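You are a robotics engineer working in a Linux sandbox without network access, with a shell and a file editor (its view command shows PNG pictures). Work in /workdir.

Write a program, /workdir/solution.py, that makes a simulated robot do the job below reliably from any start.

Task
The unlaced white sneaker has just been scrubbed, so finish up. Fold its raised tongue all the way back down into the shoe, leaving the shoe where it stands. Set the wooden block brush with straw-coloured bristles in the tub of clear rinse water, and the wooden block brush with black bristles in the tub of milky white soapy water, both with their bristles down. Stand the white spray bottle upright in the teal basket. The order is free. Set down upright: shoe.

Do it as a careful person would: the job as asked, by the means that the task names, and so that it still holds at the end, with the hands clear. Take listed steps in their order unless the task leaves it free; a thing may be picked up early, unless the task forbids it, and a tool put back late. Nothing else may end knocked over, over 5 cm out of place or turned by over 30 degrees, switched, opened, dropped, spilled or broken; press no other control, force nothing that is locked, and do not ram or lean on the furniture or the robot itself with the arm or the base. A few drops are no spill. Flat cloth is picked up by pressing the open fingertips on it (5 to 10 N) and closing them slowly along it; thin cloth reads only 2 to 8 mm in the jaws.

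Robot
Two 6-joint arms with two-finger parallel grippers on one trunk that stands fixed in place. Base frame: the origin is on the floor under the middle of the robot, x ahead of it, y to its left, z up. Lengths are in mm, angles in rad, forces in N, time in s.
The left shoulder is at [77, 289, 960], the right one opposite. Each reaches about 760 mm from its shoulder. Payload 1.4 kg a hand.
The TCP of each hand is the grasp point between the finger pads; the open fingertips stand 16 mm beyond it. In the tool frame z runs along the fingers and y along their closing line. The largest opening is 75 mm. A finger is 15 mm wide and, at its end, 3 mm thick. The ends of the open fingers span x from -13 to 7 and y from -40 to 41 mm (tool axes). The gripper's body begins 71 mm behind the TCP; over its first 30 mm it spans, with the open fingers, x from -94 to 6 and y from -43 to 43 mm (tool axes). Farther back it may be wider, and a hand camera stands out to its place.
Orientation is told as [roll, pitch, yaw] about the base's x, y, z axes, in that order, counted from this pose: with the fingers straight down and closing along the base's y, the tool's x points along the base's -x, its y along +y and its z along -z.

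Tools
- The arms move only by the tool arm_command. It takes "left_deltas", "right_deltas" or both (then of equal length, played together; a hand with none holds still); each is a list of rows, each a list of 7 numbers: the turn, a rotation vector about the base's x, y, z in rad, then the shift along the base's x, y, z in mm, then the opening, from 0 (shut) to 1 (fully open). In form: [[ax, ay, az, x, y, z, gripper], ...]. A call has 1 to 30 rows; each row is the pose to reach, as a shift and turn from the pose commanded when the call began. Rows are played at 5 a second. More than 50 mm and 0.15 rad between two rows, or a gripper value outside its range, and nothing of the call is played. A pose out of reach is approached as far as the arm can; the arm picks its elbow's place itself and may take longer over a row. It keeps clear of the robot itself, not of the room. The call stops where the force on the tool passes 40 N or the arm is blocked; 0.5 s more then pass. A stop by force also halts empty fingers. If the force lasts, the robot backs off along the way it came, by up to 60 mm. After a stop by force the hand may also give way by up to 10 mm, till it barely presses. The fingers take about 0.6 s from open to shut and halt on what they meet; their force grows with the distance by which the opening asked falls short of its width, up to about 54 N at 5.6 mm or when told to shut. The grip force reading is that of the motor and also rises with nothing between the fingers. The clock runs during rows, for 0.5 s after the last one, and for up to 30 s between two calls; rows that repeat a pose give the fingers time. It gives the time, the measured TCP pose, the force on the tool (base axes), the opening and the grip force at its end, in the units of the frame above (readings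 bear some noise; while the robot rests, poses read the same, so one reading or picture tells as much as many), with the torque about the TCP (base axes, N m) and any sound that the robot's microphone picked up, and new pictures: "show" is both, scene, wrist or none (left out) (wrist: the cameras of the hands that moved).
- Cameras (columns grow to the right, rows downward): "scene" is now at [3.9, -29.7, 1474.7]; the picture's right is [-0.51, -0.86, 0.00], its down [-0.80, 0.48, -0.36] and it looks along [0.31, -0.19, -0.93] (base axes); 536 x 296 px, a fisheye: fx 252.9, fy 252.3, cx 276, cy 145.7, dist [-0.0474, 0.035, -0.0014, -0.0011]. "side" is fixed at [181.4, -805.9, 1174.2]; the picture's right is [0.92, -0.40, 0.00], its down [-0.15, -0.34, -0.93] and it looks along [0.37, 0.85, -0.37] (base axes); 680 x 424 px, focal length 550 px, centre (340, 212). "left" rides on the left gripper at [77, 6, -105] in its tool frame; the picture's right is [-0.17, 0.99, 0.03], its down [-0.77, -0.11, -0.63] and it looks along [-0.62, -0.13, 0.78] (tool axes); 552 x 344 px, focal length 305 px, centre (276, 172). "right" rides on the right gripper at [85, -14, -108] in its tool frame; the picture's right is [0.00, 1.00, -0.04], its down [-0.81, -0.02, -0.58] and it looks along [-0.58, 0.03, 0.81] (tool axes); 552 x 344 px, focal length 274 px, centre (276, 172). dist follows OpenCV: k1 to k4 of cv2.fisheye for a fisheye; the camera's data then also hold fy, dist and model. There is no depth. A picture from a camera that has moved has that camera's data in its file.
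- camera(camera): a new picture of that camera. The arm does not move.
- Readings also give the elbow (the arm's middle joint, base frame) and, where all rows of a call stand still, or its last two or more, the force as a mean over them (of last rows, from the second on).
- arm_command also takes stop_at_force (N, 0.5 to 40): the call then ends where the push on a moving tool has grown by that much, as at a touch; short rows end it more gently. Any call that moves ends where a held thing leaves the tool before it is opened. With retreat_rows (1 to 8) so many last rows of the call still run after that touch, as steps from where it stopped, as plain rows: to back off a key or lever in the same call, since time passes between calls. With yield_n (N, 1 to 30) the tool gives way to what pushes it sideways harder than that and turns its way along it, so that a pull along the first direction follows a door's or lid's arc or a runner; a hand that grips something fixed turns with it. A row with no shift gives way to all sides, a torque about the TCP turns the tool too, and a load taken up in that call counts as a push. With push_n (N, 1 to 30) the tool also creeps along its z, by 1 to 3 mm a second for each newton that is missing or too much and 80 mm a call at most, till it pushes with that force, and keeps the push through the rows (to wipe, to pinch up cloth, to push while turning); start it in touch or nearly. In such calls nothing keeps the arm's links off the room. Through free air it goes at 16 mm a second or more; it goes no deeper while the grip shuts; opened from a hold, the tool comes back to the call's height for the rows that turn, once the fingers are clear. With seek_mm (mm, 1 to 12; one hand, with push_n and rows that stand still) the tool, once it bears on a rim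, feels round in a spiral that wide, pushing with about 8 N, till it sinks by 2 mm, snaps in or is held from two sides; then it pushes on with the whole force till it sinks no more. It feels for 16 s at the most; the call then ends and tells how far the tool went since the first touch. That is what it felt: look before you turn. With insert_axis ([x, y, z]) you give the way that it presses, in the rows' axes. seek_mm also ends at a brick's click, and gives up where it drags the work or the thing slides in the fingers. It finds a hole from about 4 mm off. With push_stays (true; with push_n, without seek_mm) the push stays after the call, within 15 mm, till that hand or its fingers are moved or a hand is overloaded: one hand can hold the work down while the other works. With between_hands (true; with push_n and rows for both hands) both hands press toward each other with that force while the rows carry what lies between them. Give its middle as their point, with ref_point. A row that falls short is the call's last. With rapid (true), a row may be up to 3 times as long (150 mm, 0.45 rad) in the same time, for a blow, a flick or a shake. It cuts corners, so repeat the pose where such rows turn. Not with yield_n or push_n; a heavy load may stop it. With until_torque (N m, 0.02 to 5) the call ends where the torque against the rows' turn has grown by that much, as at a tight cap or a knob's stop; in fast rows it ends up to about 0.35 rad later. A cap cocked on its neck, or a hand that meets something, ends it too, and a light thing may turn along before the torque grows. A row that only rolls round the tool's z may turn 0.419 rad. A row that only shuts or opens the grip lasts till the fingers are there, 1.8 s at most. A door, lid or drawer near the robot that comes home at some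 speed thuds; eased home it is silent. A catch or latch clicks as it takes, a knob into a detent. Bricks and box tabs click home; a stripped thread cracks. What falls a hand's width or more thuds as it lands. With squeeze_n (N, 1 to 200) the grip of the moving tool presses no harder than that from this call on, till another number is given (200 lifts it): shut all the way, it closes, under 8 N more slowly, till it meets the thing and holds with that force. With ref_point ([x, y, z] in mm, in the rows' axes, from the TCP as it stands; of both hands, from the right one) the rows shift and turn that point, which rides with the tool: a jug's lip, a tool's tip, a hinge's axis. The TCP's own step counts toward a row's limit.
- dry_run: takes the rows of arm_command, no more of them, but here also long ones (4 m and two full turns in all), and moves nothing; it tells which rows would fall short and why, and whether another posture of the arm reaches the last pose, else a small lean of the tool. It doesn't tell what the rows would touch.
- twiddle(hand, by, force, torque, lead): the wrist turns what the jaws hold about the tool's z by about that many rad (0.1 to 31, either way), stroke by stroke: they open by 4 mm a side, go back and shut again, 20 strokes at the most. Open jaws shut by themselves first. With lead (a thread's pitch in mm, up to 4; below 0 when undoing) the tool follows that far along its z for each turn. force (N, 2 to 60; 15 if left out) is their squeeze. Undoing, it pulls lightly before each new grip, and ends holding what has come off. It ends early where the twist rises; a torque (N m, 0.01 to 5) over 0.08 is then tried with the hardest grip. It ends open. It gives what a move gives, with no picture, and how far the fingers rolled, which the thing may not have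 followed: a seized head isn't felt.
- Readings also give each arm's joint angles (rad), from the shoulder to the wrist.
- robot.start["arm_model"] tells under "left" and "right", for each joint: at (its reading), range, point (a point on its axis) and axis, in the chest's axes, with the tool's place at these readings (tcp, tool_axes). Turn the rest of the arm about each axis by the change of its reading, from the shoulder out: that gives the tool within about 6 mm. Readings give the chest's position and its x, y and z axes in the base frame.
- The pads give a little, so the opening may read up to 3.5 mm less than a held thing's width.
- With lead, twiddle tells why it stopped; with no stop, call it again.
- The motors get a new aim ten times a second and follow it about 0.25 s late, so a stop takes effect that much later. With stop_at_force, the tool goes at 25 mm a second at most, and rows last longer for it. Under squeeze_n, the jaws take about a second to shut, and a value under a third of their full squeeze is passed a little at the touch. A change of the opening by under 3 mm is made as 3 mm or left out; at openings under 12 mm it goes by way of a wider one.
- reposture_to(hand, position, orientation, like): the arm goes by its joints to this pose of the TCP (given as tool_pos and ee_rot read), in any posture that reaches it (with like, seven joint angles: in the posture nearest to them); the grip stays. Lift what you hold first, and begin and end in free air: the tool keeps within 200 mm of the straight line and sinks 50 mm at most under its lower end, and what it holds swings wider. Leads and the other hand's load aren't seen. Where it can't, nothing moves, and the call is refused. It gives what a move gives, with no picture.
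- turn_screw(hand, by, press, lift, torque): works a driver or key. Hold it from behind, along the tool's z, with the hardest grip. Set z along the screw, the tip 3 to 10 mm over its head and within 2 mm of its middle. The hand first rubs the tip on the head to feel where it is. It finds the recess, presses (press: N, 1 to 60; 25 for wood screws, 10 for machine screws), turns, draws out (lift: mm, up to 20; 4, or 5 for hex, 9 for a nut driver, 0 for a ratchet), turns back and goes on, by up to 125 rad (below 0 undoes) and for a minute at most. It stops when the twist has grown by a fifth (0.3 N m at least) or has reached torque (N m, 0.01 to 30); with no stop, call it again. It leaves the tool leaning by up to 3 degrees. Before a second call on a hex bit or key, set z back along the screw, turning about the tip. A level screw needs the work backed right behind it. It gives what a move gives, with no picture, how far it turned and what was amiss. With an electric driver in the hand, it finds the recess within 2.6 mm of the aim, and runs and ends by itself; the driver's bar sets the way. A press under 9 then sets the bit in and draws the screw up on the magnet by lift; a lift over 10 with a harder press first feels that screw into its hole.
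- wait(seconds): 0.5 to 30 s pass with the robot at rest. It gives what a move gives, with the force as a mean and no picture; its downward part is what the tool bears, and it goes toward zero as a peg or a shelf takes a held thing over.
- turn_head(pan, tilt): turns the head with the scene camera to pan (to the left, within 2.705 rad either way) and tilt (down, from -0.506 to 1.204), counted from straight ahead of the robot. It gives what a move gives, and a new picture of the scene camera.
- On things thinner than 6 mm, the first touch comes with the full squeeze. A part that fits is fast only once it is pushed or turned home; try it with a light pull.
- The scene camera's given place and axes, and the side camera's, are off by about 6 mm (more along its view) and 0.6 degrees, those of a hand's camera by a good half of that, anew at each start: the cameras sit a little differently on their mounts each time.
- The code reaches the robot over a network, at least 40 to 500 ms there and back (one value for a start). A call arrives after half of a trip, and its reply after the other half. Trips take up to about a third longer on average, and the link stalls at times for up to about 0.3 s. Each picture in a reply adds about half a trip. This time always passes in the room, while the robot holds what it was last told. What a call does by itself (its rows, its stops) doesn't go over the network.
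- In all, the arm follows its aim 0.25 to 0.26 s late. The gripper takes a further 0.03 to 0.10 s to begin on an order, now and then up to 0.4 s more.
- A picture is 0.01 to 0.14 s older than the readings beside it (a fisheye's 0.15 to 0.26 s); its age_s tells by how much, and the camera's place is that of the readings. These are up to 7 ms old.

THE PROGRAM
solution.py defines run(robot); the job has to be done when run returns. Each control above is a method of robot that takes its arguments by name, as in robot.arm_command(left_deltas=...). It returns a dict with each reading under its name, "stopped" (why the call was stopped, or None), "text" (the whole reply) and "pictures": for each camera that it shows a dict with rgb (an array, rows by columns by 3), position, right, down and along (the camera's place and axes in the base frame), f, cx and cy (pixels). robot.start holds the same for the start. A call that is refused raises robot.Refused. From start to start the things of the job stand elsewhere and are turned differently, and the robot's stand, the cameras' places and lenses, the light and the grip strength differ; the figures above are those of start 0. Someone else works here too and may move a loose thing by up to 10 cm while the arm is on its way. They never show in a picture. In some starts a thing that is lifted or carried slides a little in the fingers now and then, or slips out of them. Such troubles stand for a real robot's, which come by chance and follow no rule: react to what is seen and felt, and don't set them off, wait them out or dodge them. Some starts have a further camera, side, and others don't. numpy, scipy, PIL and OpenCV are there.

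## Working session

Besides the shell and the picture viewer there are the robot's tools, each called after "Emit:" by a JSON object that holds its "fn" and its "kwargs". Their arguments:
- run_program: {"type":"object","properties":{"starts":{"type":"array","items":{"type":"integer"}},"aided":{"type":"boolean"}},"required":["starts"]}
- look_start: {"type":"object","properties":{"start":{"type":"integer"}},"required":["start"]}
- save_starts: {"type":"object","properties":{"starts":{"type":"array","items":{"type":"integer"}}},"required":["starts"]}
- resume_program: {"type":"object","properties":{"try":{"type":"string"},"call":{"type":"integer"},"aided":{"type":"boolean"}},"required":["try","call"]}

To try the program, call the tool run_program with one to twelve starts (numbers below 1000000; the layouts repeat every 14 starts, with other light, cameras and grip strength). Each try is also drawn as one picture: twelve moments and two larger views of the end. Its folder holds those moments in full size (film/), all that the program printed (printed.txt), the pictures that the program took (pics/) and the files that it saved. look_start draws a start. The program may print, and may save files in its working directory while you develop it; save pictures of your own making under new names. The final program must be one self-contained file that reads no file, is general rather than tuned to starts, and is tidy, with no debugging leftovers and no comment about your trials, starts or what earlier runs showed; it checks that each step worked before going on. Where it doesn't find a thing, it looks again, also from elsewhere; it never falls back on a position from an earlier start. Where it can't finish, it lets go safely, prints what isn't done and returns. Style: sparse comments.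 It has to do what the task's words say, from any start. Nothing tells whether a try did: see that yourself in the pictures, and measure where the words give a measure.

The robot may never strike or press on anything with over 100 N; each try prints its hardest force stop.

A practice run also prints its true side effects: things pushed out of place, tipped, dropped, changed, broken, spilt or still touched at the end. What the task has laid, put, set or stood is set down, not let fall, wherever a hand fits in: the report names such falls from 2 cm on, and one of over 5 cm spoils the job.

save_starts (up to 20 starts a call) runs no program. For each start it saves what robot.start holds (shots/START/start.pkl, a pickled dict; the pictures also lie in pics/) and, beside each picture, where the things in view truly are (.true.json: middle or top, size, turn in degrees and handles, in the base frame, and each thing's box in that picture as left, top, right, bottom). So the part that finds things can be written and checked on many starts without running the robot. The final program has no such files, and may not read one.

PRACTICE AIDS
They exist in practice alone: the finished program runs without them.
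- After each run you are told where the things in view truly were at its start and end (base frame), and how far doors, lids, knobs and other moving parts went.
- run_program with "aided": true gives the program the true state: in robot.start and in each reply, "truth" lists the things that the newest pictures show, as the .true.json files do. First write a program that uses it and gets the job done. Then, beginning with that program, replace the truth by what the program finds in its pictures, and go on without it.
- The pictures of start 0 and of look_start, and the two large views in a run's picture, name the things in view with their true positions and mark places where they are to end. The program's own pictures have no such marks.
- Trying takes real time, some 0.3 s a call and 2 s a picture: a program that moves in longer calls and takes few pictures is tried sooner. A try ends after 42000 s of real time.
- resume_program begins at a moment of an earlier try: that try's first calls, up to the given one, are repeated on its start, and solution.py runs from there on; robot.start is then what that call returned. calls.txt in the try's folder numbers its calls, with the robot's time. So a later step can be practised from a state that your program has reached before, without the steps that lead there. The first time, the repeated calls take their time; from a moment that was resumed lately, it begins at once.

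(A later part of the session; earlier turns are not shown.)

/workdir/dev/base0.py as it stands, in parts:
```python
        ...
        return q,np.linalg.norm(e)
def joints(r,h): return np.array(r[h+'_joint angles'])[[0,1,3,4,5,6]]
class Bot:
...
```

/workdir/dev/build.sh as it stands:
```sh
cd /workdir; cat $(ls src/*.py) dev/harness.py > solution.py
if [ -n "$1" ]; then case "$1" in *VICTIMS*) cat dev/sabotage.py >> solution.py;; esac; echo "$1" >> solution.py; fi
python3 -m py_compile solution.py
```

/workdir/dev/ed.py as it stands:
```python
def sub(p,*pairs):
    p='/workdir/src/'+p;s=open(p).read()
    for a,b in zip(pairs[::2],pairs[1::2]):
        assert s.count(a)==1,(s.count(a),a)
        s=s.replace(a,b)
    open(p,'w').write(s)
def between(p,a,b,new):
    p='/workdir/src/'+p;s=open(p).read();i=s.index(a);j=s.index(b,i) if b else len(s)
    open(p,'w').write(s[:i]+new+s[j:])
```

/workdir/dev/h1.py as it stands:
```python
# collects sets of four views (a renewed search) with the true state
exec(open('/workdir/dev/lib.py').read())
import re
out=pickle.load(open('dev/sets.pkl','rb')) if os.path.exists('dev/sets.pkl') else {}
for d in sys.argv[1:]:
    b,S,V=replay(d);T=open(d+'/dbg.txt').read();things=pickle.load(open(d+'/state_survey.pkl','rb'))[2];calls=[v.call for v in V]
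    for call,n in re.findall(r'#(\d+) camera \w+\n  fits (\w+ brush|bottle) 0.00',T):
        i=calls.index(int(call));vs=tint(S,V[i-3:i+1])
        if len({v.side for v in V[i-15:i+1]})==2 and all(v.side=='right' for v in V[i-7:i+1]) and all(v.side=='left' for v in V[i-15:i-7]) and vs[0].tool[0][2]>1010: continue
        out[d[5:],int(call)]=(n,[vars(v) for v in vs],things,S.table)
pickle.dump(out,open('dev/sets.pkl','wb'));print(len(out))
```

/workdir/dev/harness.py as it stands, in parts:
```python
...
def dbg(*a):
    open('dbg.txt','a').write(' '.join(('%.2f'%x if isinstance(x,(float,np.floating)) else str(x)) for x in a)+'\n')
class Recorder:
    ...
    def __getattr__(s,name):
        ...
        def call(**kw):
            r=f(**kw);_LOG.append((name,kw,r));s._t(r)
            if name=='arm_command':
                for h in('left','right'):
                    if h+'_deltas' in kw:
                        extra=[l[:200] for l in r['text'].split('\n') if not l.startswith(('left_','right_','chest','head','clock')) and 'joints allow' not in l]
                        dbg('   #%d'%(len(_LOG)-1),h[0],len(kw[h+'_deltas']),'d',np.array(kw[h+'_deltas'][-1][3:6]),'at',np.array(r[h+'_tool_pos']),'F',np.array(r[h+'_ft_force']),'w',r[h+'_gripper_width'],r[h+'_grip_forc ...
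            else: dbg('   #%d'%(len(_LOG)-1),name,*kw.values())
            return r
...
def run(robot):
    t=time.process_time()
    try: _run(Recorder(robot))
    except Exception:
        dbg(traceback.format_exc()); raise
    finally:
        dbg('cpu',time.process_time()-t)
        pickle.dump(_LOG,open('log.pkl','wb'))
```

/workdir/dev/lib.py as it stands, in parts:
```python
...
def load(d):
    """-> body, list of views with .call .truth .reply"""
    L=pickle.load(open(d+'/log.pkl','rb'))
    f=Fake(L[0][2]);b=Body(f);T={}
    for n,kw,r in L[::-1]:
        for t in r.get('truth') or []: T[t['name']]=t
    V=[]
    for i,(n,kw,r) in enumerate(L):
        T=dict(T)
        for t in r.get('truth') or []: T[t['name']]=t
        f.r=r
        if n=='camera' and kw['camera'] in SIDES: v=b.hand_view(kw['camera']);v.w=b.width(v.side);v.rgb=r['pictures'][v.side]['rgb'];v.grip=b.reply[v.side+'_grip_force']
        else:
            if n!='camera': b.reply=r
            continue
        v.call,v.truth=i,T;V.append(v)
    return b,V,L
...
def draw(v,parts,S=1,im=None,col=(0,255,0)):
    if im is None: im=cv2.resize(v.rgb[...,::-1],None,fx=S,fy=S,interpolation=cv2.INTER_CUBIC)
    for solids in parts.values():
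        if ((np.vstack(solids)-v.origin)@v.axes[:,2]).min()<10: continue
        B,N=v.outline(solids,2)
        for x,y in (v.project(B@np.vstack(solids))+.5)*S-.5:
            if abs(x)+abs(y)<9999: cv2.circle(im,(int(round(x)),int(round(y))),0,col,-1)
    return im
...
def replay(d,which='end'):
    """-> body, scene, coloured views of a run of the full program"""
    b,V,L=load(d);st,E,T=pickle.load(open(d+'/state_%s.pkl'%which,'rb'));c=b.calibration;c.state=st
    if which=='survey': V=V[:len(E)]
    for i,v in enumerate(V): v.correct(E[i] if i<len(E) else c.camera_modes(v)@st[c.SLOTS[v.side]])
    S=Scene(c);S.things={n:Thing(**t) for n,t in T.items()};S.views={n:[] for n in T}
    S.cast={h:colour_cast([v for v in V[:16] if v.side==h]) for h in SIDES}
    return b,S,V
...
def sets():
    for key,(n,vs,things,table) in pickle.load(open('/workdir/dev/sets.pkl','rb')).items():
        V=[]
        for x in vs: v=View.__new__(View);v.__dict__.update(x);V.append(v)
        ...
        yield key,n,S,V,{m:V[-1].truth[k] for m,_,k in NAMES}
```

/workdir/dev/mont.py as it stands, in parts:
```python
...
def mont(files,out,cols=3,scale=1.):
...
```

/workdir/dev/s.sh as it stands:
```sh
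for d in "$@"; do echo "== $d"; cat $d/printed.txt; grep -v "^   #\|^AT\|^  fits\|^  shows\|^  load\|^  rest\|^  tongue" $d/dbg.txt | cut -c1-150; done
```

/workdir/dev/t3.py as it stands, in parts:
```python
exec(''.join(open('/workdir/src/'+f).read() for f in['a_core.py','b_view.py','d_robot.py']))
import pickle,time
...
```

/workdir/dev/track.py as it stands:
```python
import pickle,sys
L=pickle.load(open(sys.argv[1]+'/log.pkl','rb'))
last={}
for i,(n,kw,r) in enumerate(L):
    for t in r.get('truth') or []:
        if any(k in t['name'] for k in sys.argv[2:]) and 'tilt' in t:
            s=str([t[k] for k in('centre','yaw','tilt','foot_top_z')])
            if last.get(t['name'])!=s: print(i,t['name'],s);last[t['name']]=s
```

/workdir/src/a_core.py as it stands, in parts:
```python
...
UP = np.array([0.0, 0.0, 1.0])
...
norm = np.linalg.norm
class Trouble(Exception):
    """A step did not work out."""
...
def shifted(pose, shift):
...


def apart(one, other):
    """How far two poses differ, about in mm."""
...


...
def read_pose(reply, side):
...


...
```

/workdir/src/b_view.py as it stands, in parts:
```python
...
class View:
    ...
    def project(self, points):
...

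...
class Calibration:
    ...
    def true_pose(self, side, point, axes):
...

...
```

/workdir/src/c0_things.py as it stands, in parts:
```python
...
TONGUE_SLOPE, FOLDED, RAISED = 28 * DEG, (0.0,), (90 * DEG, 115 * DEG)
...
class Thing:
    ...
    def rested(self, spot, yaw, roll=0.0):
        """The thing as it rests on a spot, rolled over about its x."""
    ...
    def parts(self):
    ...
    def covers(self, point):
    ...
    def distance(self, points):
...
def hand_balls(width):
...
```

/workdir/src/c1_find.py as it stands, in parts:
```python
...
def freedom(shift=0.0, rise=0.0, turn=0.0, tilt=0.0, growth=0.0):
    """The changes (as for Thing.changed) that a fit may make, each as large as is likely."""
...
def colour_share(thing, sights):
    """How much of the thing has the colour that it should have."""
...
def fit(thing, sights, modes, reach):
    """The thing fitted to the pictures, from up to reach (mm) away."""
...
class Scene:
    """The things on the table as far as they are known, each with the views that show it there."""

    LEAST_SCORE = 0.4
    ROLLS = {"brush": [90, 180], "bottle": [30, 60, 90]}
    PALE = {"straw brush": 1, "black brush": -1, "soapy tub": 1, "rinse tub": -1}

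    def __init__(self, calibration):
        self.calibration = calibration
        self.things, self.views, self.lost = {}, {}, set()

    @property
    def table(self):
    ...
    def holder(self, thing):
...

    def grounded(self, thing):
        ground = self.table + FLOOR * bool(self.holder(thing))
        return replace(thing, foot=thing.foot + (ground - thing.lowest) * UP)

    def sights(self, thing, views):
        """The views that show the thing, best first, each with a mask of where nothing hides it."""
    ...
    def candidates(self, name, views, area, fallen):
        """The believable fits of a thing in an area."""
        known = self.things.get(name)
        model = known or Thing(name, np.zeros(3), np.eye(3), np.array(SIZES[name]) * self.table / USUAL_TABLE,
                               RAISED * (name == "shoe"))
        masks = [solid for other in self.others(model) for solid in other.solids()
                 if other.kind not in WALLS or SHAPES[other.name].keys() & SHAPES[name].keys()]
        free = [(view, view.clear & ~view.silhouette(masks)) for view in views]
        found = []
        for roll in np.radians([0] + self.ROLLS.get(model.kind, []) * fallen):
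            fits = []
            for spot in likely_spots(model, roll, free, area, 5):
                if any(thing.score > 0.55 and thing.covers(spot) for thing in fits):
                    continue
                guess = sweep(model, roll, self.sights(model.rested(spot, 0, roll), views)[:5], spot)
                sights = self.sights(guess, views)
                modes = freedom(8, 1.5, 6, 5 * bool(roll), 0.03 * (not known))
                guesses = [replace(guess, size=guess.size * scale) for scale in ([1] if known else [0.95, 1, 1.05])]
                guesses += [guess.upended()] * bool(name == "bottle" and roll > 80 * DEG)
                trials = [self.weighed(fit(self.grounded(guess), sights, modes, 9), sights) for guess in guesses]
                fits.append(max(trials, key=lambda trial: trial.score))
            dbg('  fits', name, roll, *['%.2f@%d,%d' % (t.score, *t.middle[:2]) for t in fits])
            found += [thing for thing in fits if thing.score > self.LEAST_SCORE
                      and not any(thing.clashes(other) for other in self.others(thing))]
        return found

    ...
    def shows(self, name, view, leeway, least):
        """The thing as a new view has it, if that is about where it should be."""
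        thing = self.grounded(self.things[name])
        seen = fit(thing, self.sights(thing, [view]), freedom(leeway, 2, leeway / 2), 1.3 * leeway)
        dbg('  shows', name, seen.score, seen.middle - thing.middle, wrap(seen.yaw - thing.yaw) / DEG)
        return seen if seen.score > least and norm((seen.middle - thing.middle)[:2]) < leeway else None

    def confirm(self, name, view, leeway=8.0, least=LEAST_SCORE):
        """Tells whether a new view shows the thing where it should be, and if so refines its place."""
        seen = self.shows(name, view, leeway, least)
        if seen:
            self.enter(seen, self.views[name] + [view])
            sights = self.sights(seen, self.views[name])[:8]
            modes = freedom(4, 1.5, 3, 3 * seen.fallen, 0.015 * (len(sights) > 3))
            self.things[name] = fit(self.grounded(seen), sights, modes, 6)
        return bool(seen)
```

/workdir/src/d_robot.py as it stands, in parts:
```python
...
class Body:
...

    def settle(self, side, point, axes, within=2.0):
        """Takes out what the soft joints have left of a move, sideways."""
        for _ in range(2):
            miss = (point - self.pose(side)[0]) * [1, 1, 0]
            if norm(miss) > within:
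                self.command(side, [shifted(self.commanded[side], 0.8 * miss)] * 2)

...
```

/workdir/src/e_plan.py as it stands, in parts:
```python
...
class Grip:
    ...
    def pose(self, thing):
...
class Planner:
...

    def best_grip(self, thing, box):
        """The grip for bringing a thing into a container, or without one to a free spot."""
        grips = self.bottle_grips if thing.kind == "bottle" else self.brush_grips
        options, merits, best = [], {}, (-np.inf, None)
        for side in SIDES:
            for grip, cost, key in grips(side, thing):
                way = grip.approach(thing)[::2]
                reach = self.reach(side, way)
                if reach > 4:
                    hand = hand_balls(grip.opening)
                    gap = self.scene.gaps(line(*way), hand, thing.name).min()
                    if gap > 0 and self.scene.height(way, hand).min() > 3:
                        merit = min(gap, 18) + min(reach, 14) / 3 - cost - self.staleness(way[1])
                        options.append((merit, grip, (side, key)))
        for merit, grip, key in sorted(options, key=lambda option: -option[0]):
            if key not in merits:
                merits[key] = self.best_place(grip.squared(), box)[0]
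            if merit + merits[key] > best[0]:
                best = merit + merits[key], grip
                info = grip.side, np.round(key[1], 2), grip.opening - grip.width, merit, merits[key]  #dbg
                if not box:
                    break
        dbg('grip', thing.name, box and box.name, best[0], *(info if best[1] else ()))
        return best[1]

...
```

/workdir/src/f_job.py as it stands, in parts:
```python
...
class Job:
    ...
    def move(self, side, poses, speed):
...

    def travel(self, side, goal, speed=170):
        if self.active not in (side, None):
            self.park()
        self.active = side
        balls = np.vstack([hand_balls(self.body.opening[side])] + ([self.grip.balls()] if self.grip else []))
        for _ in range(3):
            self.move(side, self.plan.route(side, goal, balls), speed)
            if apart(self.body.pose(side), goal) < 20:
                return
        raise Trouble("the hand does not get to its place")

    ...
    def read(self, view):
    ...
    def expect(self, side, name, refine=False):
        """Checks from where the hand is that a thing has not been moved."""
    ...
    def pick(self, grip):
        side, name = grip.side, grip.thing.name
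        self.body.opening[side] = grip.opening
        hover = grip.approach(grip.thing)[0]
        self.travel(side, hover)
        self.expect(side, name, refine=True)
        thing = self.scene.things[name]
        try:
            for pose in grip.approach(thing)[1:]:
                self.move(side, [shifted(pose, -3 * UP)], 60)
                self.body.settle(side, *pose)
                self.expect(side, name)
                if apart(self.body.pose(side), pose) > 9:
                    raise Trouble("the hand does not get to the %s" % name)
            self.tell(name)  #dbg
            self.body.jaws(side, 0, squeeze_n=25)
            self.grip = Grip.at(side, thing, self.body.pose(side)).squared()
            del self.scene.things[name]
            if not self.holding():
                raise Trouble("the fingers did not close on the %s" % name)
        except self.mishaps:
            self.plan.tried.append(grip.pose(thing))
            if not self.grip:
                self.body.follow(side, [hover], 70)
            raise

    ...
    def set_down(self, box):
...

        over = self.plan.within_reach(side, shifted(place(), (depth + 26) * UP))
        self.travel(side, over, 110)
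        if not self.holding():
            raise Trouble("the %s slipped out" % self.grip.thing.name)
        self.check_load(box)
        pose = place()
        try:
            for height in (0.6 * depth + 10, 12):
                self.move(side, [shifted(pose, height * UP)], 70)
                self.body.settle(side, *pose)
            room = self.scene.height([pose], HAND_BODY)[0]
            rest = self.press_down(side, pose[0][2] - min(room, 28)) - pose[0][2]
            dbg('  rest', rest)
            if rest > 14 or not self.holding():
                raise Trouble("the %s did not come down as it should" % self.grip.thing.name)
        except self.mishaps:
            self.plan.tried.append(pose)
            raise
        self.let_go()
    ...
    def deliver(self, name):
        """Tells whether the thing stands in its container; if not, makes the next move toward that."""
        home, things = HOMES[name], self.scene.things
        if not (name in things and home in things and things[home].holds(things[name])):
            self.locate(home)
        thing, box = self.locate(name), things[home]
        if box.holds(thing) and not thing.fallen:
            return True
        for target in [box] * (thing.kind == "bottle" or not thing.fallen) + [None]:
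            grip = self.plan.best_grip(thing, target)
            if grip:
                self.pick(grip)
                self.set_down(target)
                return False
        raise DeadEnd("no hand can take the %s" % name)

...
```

Emit:
{"fn": "run_program", "kwargs": {"starts": [0,2,3], "aided": true}}

```text
start 0: the program crashed; ended at 417 s after 194 calls; force stops 0; side effects: scrub brush is still touched; picture: runs/012_start0/film.png
truly, at the start (base frame, mm): sneaker tongue middle [507.0, -7.0, 830.0], turned to 96.9 degrees (shut 0.0, open 115.0); pale shoe brush middle [418.0, -286.0, 721.0], turned -123.0 degrees; rinse box top [632.0, -304.0, 708.0], turned -111.0 degrees; black bristle brush middle [407.0, -46.0, 720.0], turned -56.0 degrees; suds box top [662.0, -164.0, 708.0], turned -81.0 degrees; shoe cleaner bottle middle [507.0, 78.0, 772.0], turned 17.0 degrees; shoe cleaner spray button middle [507.0, 78.0, 860.0], slid to -0.0 (shut 0.0, open 5.0); shoe cleaner spray top middle [507.0, 78.0, 837.0], turned 17.0 degrees; unlaced white sneaker middle [591.0, -17.0, 756.0], turned 173.0 degrees; teal basket middle [661.0, 161.0, 763.0], turned -78.0 degrees; soapy water box middle [662.0, -164.0, 731.0], turned -81.0 degrees
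truly, at the end (base frame, mm): sneaker tongue middle [601.0, -19.0, 799.0], turned to -0.0 degrees (shut 0.0, open 115.0); pale shoe brush middle [418.0, -286.0, 721.0], turned -123.0 degrees; rinse box top [632.0, -304.0, 708.0], turned -111.0 degrees; black bristle brush middle [381.0, -75.0, 720.0], turned -17.0 degrees; suds box top [662.0, -164.0, 708.0], turned -81.0 degrees; shoe cleaner bottle middle [659.0, 179.0, 776.0], turned -127.0 degrees; rinse water box middle [632.0, -304.0, 733.0], turned -111.0 degrees; soapy water box middle [662.0, -164.0, 731.0], turned -81.0 degrees; black trainer middle [643.0, -513.0, 756.0], turned 88.0 degrees; unlaced white sneaker middle [591.0, -18.0, 756.0], turned 174.0 degrees; black trainer middle [745.0, -510.0, 756.0], turned 88.0 degrees
truly, parts that move: sneaker tongue turns from 0 (shut) to 115 (open) degrees: 96.9 at the start, -0 to 96.9 on the way, -0 at the end; shoe cleaner spray button slides from 0 (shut) to 5 (open) mm: -0 at the start, -0 to -0 on the way, -0 at the end
Traceback (most recent call last):
  File "solution.py", line 1603, in run
    try: _run(Recorder(robot))
         ~~~~^^^^^^^^^^^^^^^^^
  File "solution.py", line 1547, in run
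    reasons = {goal: job.achieve(step, 7) for goal, step in steps.items()}
                     ~~~~~~~~~~~^^^^^^^^^
  File "solution.py", line 1525, in achieve
    if step():
       ~~~~^^
  File "solution.py", line 1477, in deliver
    self.set_down(target)
    ~~~~~~~~~~~~~^^^^^^^^
  File "solution.py", line 1625, in _sab
    q=max(c,key=lambda q:min(self.plan.reach(side,[q]),self.scene.gaps([q],hand_balls(75))[0][0]))
  File "solution.py", line 1625, in <lambda>
    q=max(c,key=lambda q:min(self.plan.reach(side,[q]),self.scene.gaps([q],hand_balls(75))[0][0]))
                                                       ~~~~~~~~~~~~~~~~~~~~~~~~~~~~~~~~~~~~~~^^^
IndexError: invalid index to scalar variable.

start 2: the program crashed; ended at 522 s after 203 calls; force stops 0; side effects: scrub brush is still touched; picture: runs/012_start2/film.png
truly, at the start (base frame, mm): sneaker tongue middle [497.0, -19.0, 916.0], turned to 100.4 degrees (shut 0.0, open 115.0); pale shoe brush middle [514.0, -273.0, 800.0], turned -154.0 degrees; rinse box top [707.0, -296.0, 784.0], turned -85.0 degrees; black bristle brush middle [465.0, -196.0, 799.0], turned 72.0 degrees; suds box top [697.0, -138.0, 784.0], turned -91.0 degrees; shoe cleaner bottle middle [398.0, 243.0, 854.0], turned 9.0 degrees; shoe cleaner spray top middle [398.0, 243.0, 927.0], turned 9.0 degrees; shoe cleaner spray button middle [398.0, 243.0, 952.0], slid to -0.0 (shut 0.0, open 6.0); teal basket middle [661.0, 218.0, 846.0], turned 95.0 degrees; rinse water box middle [707.0, -296.0, 815.0], turned -85.0 degrees; unlaced white sneaker middle [593.0, 0.0, 836.0], turned -169.0 degrees; soapy water box middle [697.0, -138.0, 813.0], turned -91.0 degrees; black trainer middle [726.0, -534.0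, 836.0], turned 98.0 degrees
truly, at the end (base frame, mm): sneaker tongue middle [604.0, 2.0, 885.0], turned to -0.0 degrees (shut 0.0, open 115.0); pale shoe brush middle [515.0, -275.0, 800.0], turned -154.0 degrees; rinse box top [707.0, -296.0, 784.0], turned -85.0 degrees; black bristle brush middle [465.0, -196.0, 799.0], turned 72.0 degrees; suds box top [697.0, -138.0, 784.0], turned -91.0 degrees; shoe cleaner bottle middle [667.0, 216.0, 858.0], turned 17.0 degrees; rinse water box middle [707.0, -296.0, 815.0], turned -85.0 degrees; soapy water box middle [697.0, -138.0, 813.0], turned -91.0 degrees; unlaced white sneaker middle [593.0, 0.0, 836.0], turned -169.0 degrees; black trainer middle [726.0, -534.0, 836.0], turned 98.0 degrees; black trainer middle [835.0, -517.0, 836.0], turned 94.0 degrees
truly, parts that move: sneaker tongue turns from 0 (shut) to 115 (open) degrees: 100.4 at the start, -0 to 100.4 on the way, -0 at the end; shoe cleaner spray button slides from 0 (shut) to 6 (open) mm: -0 at the start, -0 to -0 on the way, -0 at the end
Traceback (most recent call last):
  File "solution.py", line 1603, in run
    try: _run(Recorder(robot))
         ~~~~^^^^^^^^^^^^^^^^^
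  File "solution.py", line 1547, in run
    reasons = {goal: job.achieve(step, 7) for goal, step in steps.items()}
                     ~~~~~~~~~~~^^^^^^^^^
  File "solution.py", line 1525, in achieve
    if step():
       ~~~~^^
  File "solution.py", line 1477, in deliver
    self.set_down(target)
    ~~~~~~~~~~~~~^^^^^^^^
  File "solution.py", line 1625, in _sab
    q=max(c,key=lambda q:min(self.plan.reach(side,[q]),self.scene.gaps([q],hand_balls(75))[0][0]))
  File "solution.py", line 1625, in <lambda>
    q=max(c,key=lambda q:min(self.plan.reach(side,[q]),self.scene.gaps([q],hand_balls(75))[0][0]))
                                                       ~~~~~~~~~~~~~~~~~~~~~~~~~~~~~~~~~~~~~~^^^
IndexError: invalid index to scalar variable.

start 3: the program crashed; ended at 446 s after 200 calls; force stops 0; side effects: scrub brush is still touched; picture: runs/012_start3/film.png
truly, at the start (base frame, mm): sneaker tongue middle [414.0, -30.0, 911.0], turned to 100.4 degrees (shut 0.0, open 115.0); pale shoe brush middle [329.0, -333.0, 794.0], turned -23.0 degrees; rinse box top [548.0, -170.0, 780.0], turned -87.0 degrees; black bristle brush middle [340.0, -223.0, 793.0], turned -148.0 degrees; suds box top [538.0, -330.0, 780.0], turned 75.0 degrees; shoe cleaner bottle middle [335.0, 133.0, 850.0], turned 92.0 degrees; basket top [597.0, 217.0, 780.0], turned -10.0 degrees; soapy water box middle [538.0, -330.0, 806.0], turned 75.0 degrees; shoe cleaner spray top middle [335.0, 133.0, 922.0], turned 92.0 degrees; shoe cleaner spray button middle [335.0, 133.0, 947.0], slid to -0.0 (shut 0.0, open 6.0); rinse water box middle [548.0, -170.0, 808.0], turned -87.0 degrees; teal basket middle [597.0, 217.0, 841.0], turned -10.0 degrees; black trainer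 middle [532.0, -564.0, 832.0], turned 84.0 degrees; unlaced white sneaker middle [508.0, -6.0, 832.0], turned -166.0 degrees; black trainer middle [651.0, -567.0, 832.0], turned 86.0 degrees
truly, at the end (base frame, mm): sneaker tongue middle [519.0, -4.0, 880.0], turned to -0.0 degrees (shut 0.0, open 115.0); pale shoe brush middle [330.0, -332.0, 794.0], turned -22.0 degrees; rinse box top [548.0, -170.0, 780.0], turned -87.0 degrees; black bristle brush middle [340.0, -223.0, 793.0], turned -148.0 degrees; suds box top [538.0, -330.0, 780.0], turned 75.0 degrees; shoe cleaner bottle middle [653.0, 205.0, 854.0], turned -15.0 degrees; basket top [598.0, 217.0, 780.0], turned -9.0 degrees; soapy water box middle [538.0, -330.0, 806.0], turned 75.0 degrees; rinse water box middle [548.0, -170.0, 808.0], turned -87.0 degrees; black trainer middle [532.0, -564.0, 832.0], turned 84.0 degrees; unlaced white sneaker middle [508.0, -6.0, 832.0], turned -166.0 degrees; black trainer middle [651.0, -567.0, 832.0], turned 86.0 degrees
truly, parts that move: sneaker tongue turns from 0 (shut) to 115 (open) degrees: 100.4 at the start, -0 to 100.4 on the way, -0 at the end; shoe cleaner spray button slides from 0 (shut) to 6 (open) mm: -0 at the start, -0 to -0 on the way, -0 at the end
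Traceback (most recent call last):
  File "solution.py", line 1603, in run
    try: _run(Recorder(robot))
         ~~~~^^^^^^^^^^^^^^^^^
  File "solution.py", line 1547, in run
    reasons = {goal: job.achieve(step, 7) for goal, step in steps.items()}
                     ~~~~~~~~~~~^^^^^^^^^
  File "solution.py", line 1525, in achieve
    if step():
       ~~~~^^
  File "solution.py", line 1477, in deliver
    self.set_down(target)
    ~~~~~~~~~~~~~^^^^^^^^
  File "solution.py", line 1625, in _sab
    q=max(c,key=lambda q:min(self.plan.reach(side,[q]),self.scene.gaps([q],hand_balls(75))[0][0]))
  File "solution.py", line 1625, in <lambda>
    q=max(c,key=lambda q:min(self.plan.reach(side,[q]),self.scene.gaps([q],hand_balls(75))[0][0]))
                                                       ~~~~~~~~~~~~~~~~~~~~~~~~~~~~~~~~~~~~~~^^^
IndexError: invalid index to scalar variable.
```

```bash
cd /workdir && sh dev/s.sh runs/012_start* | grep -v "MISHAP sabotage"
```

```text
== runs/012_start0
Traceback (most recent call last):
  File "solution.py", line 1603, in run
    try: _run(Recorder(robot))
         ~~~~^^^^^^^^^^^^^^^^^
  File "solution.py", line 1547, in run
    reasons = {goal: job.achieve(step, 7) for goal, step in steps.items()}
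                     ~~~~~~~~~~~^^^^^^^^^
  File "solution.py", line 1525, in achieve
    if step():
       ~~~~^^
  File "solution.py", line 1477, in deliver
    self.set_down(target)
    ~~~~~~~~~~~~~^^^^^^^^
  File "solution.py", line 1625, in _sab
    q=max(c,key=lambda q:min(self.plan.reach(side,[q]),self.scene.gaps([q],hand_balls(75))[0][0]))
  File "solution.py", line 1625, in <lambda>
    q=max(c,key=lambda q:min(self.plan.reach(side,[q]),self.scene.gaps([q],hand_balls(75))[0][0]))
                                                       ~~~~~~~~~~~~~~~~~~~~~~~~~~~~~~~~~~~~~~^^^
IndexError: invalid index to scalar variable.
grip bottle basket 65.22 left [0.6 0.6 0. ] 27.96 20.85 44.37
SABOTAGE bottle 0.33 [496.   76.  838.9]
grip bottle basket -inf
grip bottle None -4.38 left [-1.8  0.2  1.6] 27.76 -9.30 4.91
grip bottle basket -inf
grip bottle None 54.34 right [-0.8  0.6  1.6] 27.57 20.13 34.21
grip bottle basket 66.74 left [0.6 0.6 0. ] 27.73 22.53 44.21
grip straw brush rinse tub 44.03 right [0.5 0.  0. ] 34.00 21.97 22.06
Traceback (most recent call last):
  File "solution.py", line 1603, in run
    try: _run(Recorder(robot))
         ~~~~^^^^^^^^^^^^^^^^^
  File "solution.py", line 1547, in run
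    reasons = {goal: job.achieve(step, 7) for goal, step in steps.items()}
                     ~~~~~~~~~~~^^^^^^^^^
  File "solution.py", line 1525, in achieve
    if step():
       ~~~~^^
  File "solution.py", line 1477, in deliver
    self.set_down(target)
    ~~~~~~~~~~~~~^^^^^^^^
  File "solution.py", line 1625, in _sab
    q=max(c,key=lambda q:min(self.plan.reach(side,[q]),self.scene.gaps([q],hand_balls(75))[0][0]))
  File "solution.py", line 1625, in <lambda>
    q=max(c,key=lambda q:min(self.plan.reach(side,[q]),self.scene.gaps([q],hand_balls(75))[0][0]))
                                                       ~~~~~~~~~~~~~~~~~~~~~~~~~~~~~~~~~~~~~~^^^
IndexError: invalid index to scalar variable.

cpu 78.14
== runs/012_start2
Traceback (most recent call last):
  File "solution.py", line 1603, in run
    try: _run(Recorder(robot))
         ~~~~^^^^^^^^^^^^^^^^^
  File "solution.py", line 1547, in run
    reasons = {goal: job.achieve(step, 7) for goal, step in steps.items()}
                     ~~~~~~~~~~~^^^^^^^^^
  File "solution.py", line 1525, in achieve
    if step():
       ~~~~^^
  File "solution.py", line 1477, in deliver
    self.set_down(target)
    ~~~~~~~~~~~~~^^^^^^^^
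  File "solution.py", line 1625, in _sab
    q=max(c,key=lambda q:min(self.plan.reach(side,[q]),self.scene.gaps([q],hand_balls(75))[0][0]))
  File "solution.py", line 1625, in <lambda>
    q=max(c,key=lambda q:min(self.plan.reach(side,[q]),self.scene.gaps([q],hand_balls(75))[0][0]))
                                                       ~~~~~~~~~~~~~~~~~~~~~~~~~~~~~~~~~~~~~~^^^
IndexError: invalid index to scalar variable.
grip bottle basket 66.47 left [0.7 0.6 0. ] 22.69 21.80 44.67
SABOTAGE bottle 0.35 [440.9 238.6 902.9]
grip bottle basket 66.41 left [0.7 0.6 0. ] 22.69 21.74 44.67
MISHAP stopped in row 6 (left hand): the held thing left the tool; the commanded pose is now the measured one
grip bottle basket 66.38 left [0.7 0.6 0. ] 22.64 21.71 44.67
MISHAP stopped in row 5 (left hand): the held thing left the tool; the commanded pose is now the measured one
grip bottle basket 66.40 left [0.7 0.6 0. ] 22.56 21.73 44.67
MISHAP the bottle was not found again
grip straw brush rinse tub 34.04 right [0.8 0.  0. ] 22.00 10.69 23.35
Traceback (most recent call last):
  File "solution.py", line 1603, in run
    try: _run(Recorder(robot))
         ~~~~^^^^^^^^^^^^^^^^^
  File "solution.py", line 1547, in run
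    reasons = {goal: job.achieve(step, 7) for goal, step in steps.items()}
                     ~~~~~~~~~~~^^^^^^^^^
  File "solution.py", line 1525, in achieve
    if step():
       ~~~~^^
  File "solution.py", line 1477, in deliver
    self.set_down(target)
    ~~~~~~~~~~~~~^^^^^^^^
  File "solution.py", line 1625, in _sab
    q=max(c,key=lambda q:min(self.plan.reach(side,[q]),self.scene.gaps([q],hand_balls(75))[0][0]))
  File "solution.py", line 1625, in <lambda>
    q=max(c,key=lambda q:min(self.plan.reach(side,[q]),self.scene.gaps([q],hand_balls(75))[0][0]))
                                                       ~~~~~~~~~~~~~~~~~~~~~~~~~~~~~~~~~~~~~~^^^
IndexError: invalid index to scalar variable.

cpu 115.66
== runs/012_start3
Traceback (most recent call last):
  File "solution.py", line 1603, in run
    try: _run(Recorder(robot))
         ~~~~^^^^^^^^^^^^^^^^^
  File "solution.py", line 1547, in run
    reasons = {goal: job.achieve(step, 7) for goal, step in steps.items()}
                     ~~~~~~~~~~~^^^^^^^^^
  File "solution.py", line 1525, in achieve
    if step():
       ~~~~^^
  File "solution.py", line 1477, in deliver
    self.set_down(target)
    ~~~~~~~~~~~~~^^^^^^^^
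  File "solution.py", line 1625, in _sab
    q=max(c,key=lambda q:min(self.plan.reach(side,[q]),self.scene.gaps([q],hand_balls(75))[0][0]))
  File "solution.py", line 1625, in <lambda>
    q=max(c,key=lambda q:min(self.plan.reach(side,[q]),self.scene.gaps([q],hand_balls(75))[0][0]))
                                                       ~~~~~~~~~~~~~~~~~~~~~~~~~~~~~~~~~~~~~~^^^
IndexError: invalid index to scalar variable.
grip bottle basket 66.80 left [0.6 0.6 0. ] 23.34 22.63 44.17
SABOTAGE bottle 0.32 [338.2 137.5 899.4]
grip bottle basket -inf
grip bottle None -15.40 right [-2.1  0.2  1.6] 23.22 0.40 -15.81
grip bottle basket -inf
grip bottle None 4.35 left [1.6 0.2 4.7] 23.24 10.34 -6.00
grip bottle basket 32.04 left [1.3 0.6 4.7] 23.24 -3.04 35.07
MISHAP the hand does not get to the bottle
grip bottle basket 24.98 left [1.3 0.6 4.7] 23.24 -10.62 35.59
MISHAP the hand does not get to the bottle
grip bottle basket 19.95 left [1.3 0.6 4.7] 22.78 -16.00 35.94
grip straw brush rinse tub 47.60 right [0.4 0.  0. ] 34.00 22.67 24.93
Traceback (most recent call last):
  File "solution.py", line 1603, in run
    try: _run(Recorder(robot))
         ~~~~^^^^^^^^^^^^^^^^^
  File "solution.py", line 1547, in run
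    reasons = {goal: job.achieve(step, 7) for goal, step in steps.items()}
                     ~~~~~~~~~~~^^^^^^^^^
  File "solution.py", line 1525, in achieve
    if step():
       ~~~~^^
  File "solution.py", line 1477, in deliver
    self.set_down(target)
    ~~~~~~~~~~~~~^^^^^^^^
  File "solution.py", line 1625, in _sab
    q=max(c,key=lambda q:min(self.plan.reach(side,[q]),self.scene.gaps([q],hand_balls(75))[0][0]))
  File "solution.py", line 1625, in <lambda>
    q=max(c,key=lambda q:min(self.plan.reach(side,[q]),self.scene.gaps([q],hand_balls(75))[0][0]))
                                                       ~~~~~~~~~~~~~~~~~~~~~~~~~~~~~~~~~~~~~~^^^
IndexError: invalid index to scalar variable.

cpu 81.96
```

```bash
cd /workdir && export OMP_NUM_THREADS=1 OPENBLAS_NUM_THREADS=1 && sed -i 's/hand_balls(75))\[0\]\[0\]/hand_balls(75))[0]/' dev/sabotage.py && sed -i 's/dbg(traceback.format_exc()); raise/dbg("CRASH",traceback.format_exc()[-600:])/' dev/harness.py && grep -B22 "bottle was not found again" runs/012_start2/dbg.txt | grep "fits"; grep -n "shows bottle\|fits bottle 0.00\|rest\|load" runs/012_start2/dbg.txt | tail -7; grep -B7 "does not get to the bottle" runs/012_start3/dbg.txt | cut -c1-230; python3 dev/track.py runs/012_start2 "cleaner bottle" | sed 's/shoe cleaner bottle//' | sed -n '6,14p'; python3 dev/h1.py runs/012*; cat > dev/h8.py <<'E'
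exec(open('/workdir/dev/lib.py').read())
ims=[]
for key,n,S,V,T in sets():
    t=T[n];c=np.array(t['centre'])
    if n=='bottle' and S.things['basket'].covers(c):
        g=S.grounded(S.things[n].rested(c,0));s=S.sights(g,V);f=fit(g,s,freedom(8,1.5,6),9);print(key,f.score,colour_share(f,s),f.foot-g.foot,[round(fit(f,[x],freedom(8,1.5,6),9).score,2) for x in s])
        for v,cl in s:
            x,y=v.project(f.middle);im=draw(v,f.parts(),2);im[cv2.resize(cl,None,fx=2,fy=2)==0]//=2;ims.append(cv2.getRectSubPix(im,(300,300),(2*x,2*y)))
mont(ims[-8:],'dev/m.png',4)
E
python3 dev/h8.py
```

```text
  fits bottle 0.00 0.40@668,216 0.14@369,565 0.06@583,95 0.08@826,-144 0.10@901,144
  fits bottle 0.52 0.14@672,232 0.11@300,508 0.06@681,387 0.11@645,134 0.06@799,297
  fits bottle 1.05 0.17@592,-119 0.14@686,199 0.14@358,578 0.00@557,-10 0.11@761,11
  fits bottle 1.57 0.16@1001,64 0.11@1030,205 0.12@353,563 0.13@602,587 0.19@823,335
176:  shows bottle 0.52 [ 0.6 -0.5 -0. ] -0.21
182:  load 0.39 [2.  0.3 0.9] 1.86
194:  rest -4.33
200:  shows bottle 0.36 [-0.3 -1.4  0.1] 0.08
207:  fits bottle 0.00 0.40@668,217 0.10@636,291 0.10@863,112 0.04@794,278 0.08@665,109
244:  fits bottle 0.00 0.40@668,216 0.14@369,565 0.06@583,95 0.08@826,-144 0.10@901,144
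260:  rest 6.89
  shows bottle 0.66 [2.  1.  0.5] -0.45
   #123 l 7 d [ -0.8  -4.9 -41.7] at [391.3 124.9 862.2] F [-0.5  1.9 10.8] w 74.80 0.10
   #124 l 2 d [-22.    4.7   0. ] at [375.5 127.2 857.8] F [ 0.7  0.2 11.1] w 75.10 0.10
   #125 l 2 d [-9.3  2.9  0. ] at [360.5 131.5 855.5] F [-0.1  0.   8.7] w 74.80 0.10
   #126 camera left
  shows bottle 0.61 [ 0.5  1.  -0. ] -0.29
   #127 l 7 d [31.8 -3.  41.7] at [362.9 134.5 878. ] F [-3.8  0.3 -0.8] w 75.10 0.10
MISHAP the hand does not get to the bottle
--
  shows bottle 0.67 [1.4 0.9 0.4] 0.20
   #134 l 7 d [ -1.7  -5.8 -42.1] at [388.4 126.  861.2] F [-1.8  0.4  9.5] w 74.80 0.00
   #135 l 2 d [-20.8   3.    0. ] at [373.5 125.8 856.8] F [3.2 0.3 8.3] w 75.10 0.00
   #136 l 2 d [-8.8  3.2  0. ] at [359.2 130.3 854.4] F [-0.7  0.8  8.9] w 75.10 0.10
   #137 camera left
  shows bottle 0.64 [-0.1 -0.1 -0.3] -0.38
   #138 l 7 d [31.1 -0.5 42.1] at [362.8 134.6 879.1] F [-3.8  0.7 -0.7] w 75.10 0.00
MISHAP the hand does not get to the bottle
74  [[395.0, 251.0, 854.0], 8.0, 0, [780.0, 929.0]]
94  [[396.0, 253.0, 854.0], 8.0, 0, [780.0, 929.0]]
95  [[382.0, 255.0, 854.0], 8.0, 0, [780.0, 929.0]]
96  [[382.0, 254.0, 854.0], 8.0, 0, [780.0, 929.0]]
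115  [[383.0, 256.0, 854.0], 9.0, 0, [780.0, 929.0]]
116  [[645.0, 218.0, 1012.0], 17.0, 3, [936.0, 1088.0]]
118  [[650.0, 217.0, 943.0], 17.0, 2, [868.0, 1019.0]]
119  [[654.0, 216.0, 941.0], 17.0, 2, [866.0, 1016.0]]
120  [[656.0, 216.0, 859.0], 17.0, 2, [784.0, 935.0]]
39
('011_start0', 214) 0.4819282303117669 0.4699986577550272 [-1.1 -6.7 -2.5] [np.float64(0.42), np.float64(0.39), np.float64(0.47), np.float64(0.53)]
('011_start2', 270) 0.4786079804020147 0.5212919102633273 [ 1.1 -0.2 -0.9] [np.float64(0.35), np.float64(0.39), np.float64(0.49), np.float64(0.58)]
('012_start0', 163) 0.4078365947001726 0.49217956197310536 [-1.2 -5.3 -2.1] [np.float64(0.4), np.float64(0.49), np.float64(0.36), np.float64(0.38)]
('012_start2', 139) 0.3815090472305543 0.4654704216736183 [1.4 1.6 0.1] [np.float64(0.35), np.float64(0.38), np.float64(0.5), np.float64(0.44)]
```

View /workdir/dev/m.png

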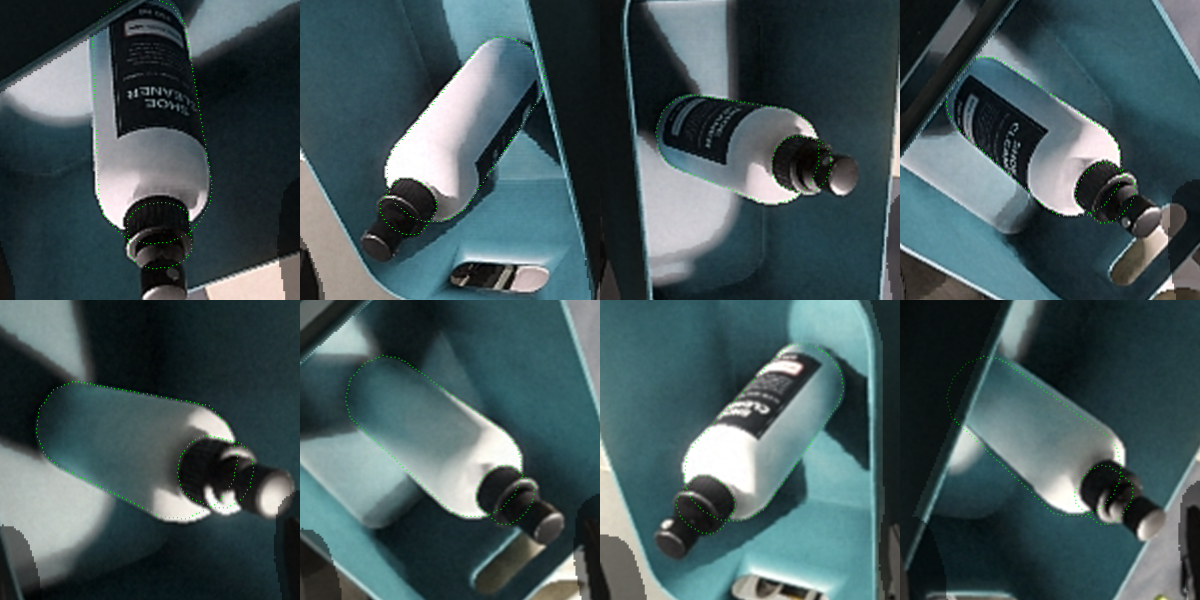

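```bash
cd /workdir && export OMP_NUM_THREADS=1 OPENBLAS_NUM_THREADS=1 && cat > dev/h9.py <<'E'
exec(open('/workdir/dev/lib.py').read())
d=sys.argv[1];b,S,V=replay(d);L=pickle.load(open(d+'/log.pkl','rb'));side=sys.argv[2]
for i in eval(sys.argv[3]):
    r=L[i][2];p=b.calibration.true_pose(side,*read_pose(r,side));B=hand_balls(r[side+'_gripper_width']);C=p[0]+B[:,:3]@p[1].T
    o=''
    for n in('basket','shoe'):
        t=replace(S.things[n],tongue=RAISED*(n=='shoe'));g=t.distance(C)-B[:,3];o+=' %s %.0f %s'%(n,g.min(),B[g.argmin()])
    print(i,p[0],'x',np.round(p[1][:,0],2)*10,'z',p[1][:,2]*10,r[side+'_joint angles'],o)
E
python3 dev/h9.py runs/012_start3 left "[121,123,124,125,134,136,145,146,147,148,149]"; python3 dev/track.py runs/012_start3 "teal" "unlaced"; grep "AT bottle" runs/012_start3/dbg.txt | tail -5; ls runs/012_start3/film; grep -n "^12[2-6]\|^13[4-6]" runs/012_start3/calls.txt | cut -c1-60
```

```text
121 [368.4 137.8 880.6] x [-4.8 -8.4  2.5] z [-1.  -2.3 -9.7] [0.26, 0.4, 0.0, 1.806, 0.955, 1.33, 1.265]  basket 6 [-72.  -48.5 -46.   11. ] shoe 86 [  4.5 -40.   13.    2.5]
123 [393.5 127.5 861.4] x [-5.2 -8.3  2.1] z [ 0.3 -2.6 -9.7] [0.271, 0.415, 0.0, 1.864, 0.74, 1.33, 1.269]  basket -12 [-72.  -48.4 -46.   11. ] shoe 66 [  4.5 -39.9  13.    2.5]
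124 [377.6 129.7 857.2] x [-5.3 -8.3  2. ] z [ 0.5 -2.7 -9.6] [0.276, 0.356, 0.0, 1.972, 0.668, 1.33, 1.271]  basket -5 [-88.  -48.5 -60.   11. ] shoe 72 [  4.5 -40.   13.    2.5]
125 [362.6 134.  855.2] x [-5.2 -8.3  2.1] z [ 0.2 -2.6 -9.7] [0.276, 0.326, 0.0, 2.021, 0.675, 1.33, 1.271]  basket 9 [-88.  -48.4 -60.   11. ] shoe 80 [  4.5 -39.9  13.    2.5]
134 [390.6 128.5 860.4] x [-5.2 -8.3  2.1] z [ 0.4 -2.7 -9.6] [0.269, 0.393, 0.0, 1.904, 0.703, 1.328, 1.269]  basket -12 [-72.  -48.4 -46.   11. ] shoe 68 [  4.5 -39.9  13.    2.5]
136 [361.3 132.8 854.1] x [-5.3 -8.2  2.1] z [ 0.4 -2.7 -9.6] [0.279, 0.309, 0.0, 2.054, 0.635, 1.328, 1.271]  basket 11 [-88.  -48.5 -60.   11. ] shoe 79 [  4.5 -40.   13.    2.5]
145 [367.3 133.4 840.6] x [-5.1 -8.3  2.3] z [-0.4 -2.4 -9.7] [0.272, 0.415, 0.0, 1.958, 0.71, 1.33, 1.272]  basket 1 [-88.  -48.5 -60.   11. ] shoe 78 [  4.5 -40.   13.    2.5]
146 [363.5 133.3 838.3] x [-5.  -8.3  2.3] z [-0.4 -2.4 -9.7] [0.276, 0.415, 0.0, 1.97, 0.707, 1.33, 1.276]  basket 5 [-88.  -48.5 -60.   11. ] shoe 79 [  4.5 -40.   13.    2.5]
0 teal basket [[597.0, 217.0, 841.0], -10.0, 0, [776.0, 906.0]]
0 unlaced white sneaker [[508.0, -6.0, 832.0], -166.0, 0, [776.0, 888.0]]
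52 teal basket [[598.0, 217.0, 841.0], -10.0, 0, [776.0, 906.0]]
123 teal basket [[619.0, 210.0, 841.0], -10.0, 0, [776.0, 906.0]]
124 teal basket [[611.0, 210.0, 854.0], -10.0, 7, [774.0, 935.0]]
125 teal basket [[601.0, 213.0, 865.0], -10.0, 14, [772.0, 958.0]]
127 teal basket [[599.0, 219.0, 841.0], -9.0, 0, [776.0, 906.0]]
134 teal basket [[616.0, 215.0, 841.0], -9.0, 0, [776.0, 906.0]]
135 teal basket [[608.0, 214.0, 854.0], -9.0, 7, [773.0, 934.0]]
136 teal basket [[599.0, 216.0, 864.0], -9.0, 13, [772.0, 956.0]]
138 teal basket [[598.0, 217.0, 841.0], -9.0, 0, [776.0, 906.0]]
AT bottle 0.68 [359.1 123.1 802.6] 150.72 roll 90 table 776.7 [ -36.1  -62.9 -149.5    0.    -0.2   -0.2   -1.7]
AT bottle 0.71 [359.6 123.  803. ] 150.10 roll 90 table 776.6 [ -36.4  -62.5 -148.5   -0.    -0.2   -0.2   -1.7]
AT bottle 0.73 [359.8 122.6 802.7] 150.22 roll 89 table 776.5 [ -36.4  -63.9 -148.    -0.     0.2    0.3    0.4]
AT bottle 0.73 [359.8 122.6 802.9] 150.25 roll 89 table 776.5 [ -36.4  -64.  -147.2   -0.     0.2    0.3    0.6]
AT bottle 0.43 [652.6 204.9 869.7] 81.69 roll 0 table 776.5 [-0.4 -0.1  0.9  0.   0.2  0.3  0.6]
00_0s.png
01_18s.png
02_42s.png
03_59s.png
04_108s.png
05_127s.png
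06_174s.png
07_207s.png
08_254s.png
09_302s.png
10_379s.png
11_446s.png
122:122 270.2 s camera
123:123 272.9 s arm_command
124:124 274.0 s arm_command
125:125 275.1 s arm_command
126:126 275.2 s camera
134:134 297.0 s arm_command
135:135 298.0 s arm_command
136:136 299.1 s arm_commandTraceback (most recent call last):
  File "/workdir/dev/h9.py", line 4, in <module>
    r=L[i][2];p=b.calibration.true_pose(side,*read_pose(r,side));B=hand_balls(r[side+'_gripper_width']);C=p[0]+B[:,:3]@p[1].T
                                              ~~~~~~~~~^^^^^^^^
  File "/workdir/src/a_core.py", line 67, in read_pose
    turn = Rotation.from_euler("xyz", reply[side + "_ee_rot"]).as_matrix()
                                      ~~~~~^^^^^^^^^^^^^^^^^^
KeyError: 'left_ee_rot'
```

```bash
cd /workdir && export OMP_NUM_THREADS=1 OPENBLAS_NUM_THREADS=1 && python3 - <<'E'
exec(open('/workdir/dev/ed.py').read())
sub('f_job.py','''    def travel(''','''    def ease(self, side, pose):
        """Lowers the hand slowly to a pose close to things."""
        self.move(side, [shifted(pose, -3 * UP)], 60)
        dbg('  miss', self.body.pose(side)[0] - pose[0], apart(self.body.pose(side), pose))
        if apart(self.body.pose(side), pose) > 15:
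            raise Trouble("something holds the hand back")
        self.body.settle(side, pose[0])

    def travel(''',
'''                self.move(side, [shifted(pose, -3 * UP)], 60)
                self.body.settle(side, *pose)
                self.expect(side, name)
                if apart(self.body.pose(side), pose) > 9:
                    raise Trouble("the hand does not get to the %s" % name)
''','''                self.ease(side, pose)
                self.expect(side, name)
            if apart(self.body.pose(side), pose) > 9:
                raise Trouble("the hand does not get to the %s" % name)
''','''            for height in (0.6 * depth + 10, 12):
                self.move(side, [shifted(pose, height * UP)], 70)
                self.body.settle(side, *pose)
''','''            for height in (0.6 * depth + 13, 15):
                self.ease(side, shifted(pose, height * UP))
''','''        for target in [box] * (thing.kind == "bottle" or not thing.fallen) + [None]:
            grip = self.plan.best_grip(thing, target)
''','''        for room, target in product((8, 1), [box] * (thing.kind == "bottle" or not thing.fallen) + [None]):
            grip = self.plan.best_grip(thing, target, room)
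''')
sub('d_robot.py','def settle(self, side, point, axes, within=2.0):','def settle(self, side, point):','norm(miss) > within','norm(miss) > 2')
sub('e_plan.py','def best_grip(self, thing, box):','def best_grip(self, thing, box, room):','if gap > 0 and','if gap > room and','"""The grip for bringing a thing into a container, or without one to a free spot."""','"""A grip with so much room round the hand, for bringing a thing into a container or else to a free spot."""')
sub('c1_find.py','''    LEAST_SCORE = 0.4
''','','if thing.score > self.LEAST_SCORE\n','if self.believable(thing)\n','    def grounded(','''    def believable(self, thing, least=0.4):
        """Less is asked of a thing in the shade of a container."""
        return thing.score > least * (0.7 if self.holder(thing) else 1)

    def grounded(''','seen.score > least and norm','self.believable(seen, least) and norm','least=LEAST_SCORE','least=0.4')
E
sed -i 's/\\|^  tongue"/\\|^  tongue\\|^  miss"/' dev/s.sh
sh dev/build.sh "VICTIMS=['straw brush','black brush'];SEED=0;CARRY=0;SHARE=(.2,.6);LEAN=12"
```

```text
(no output)
```

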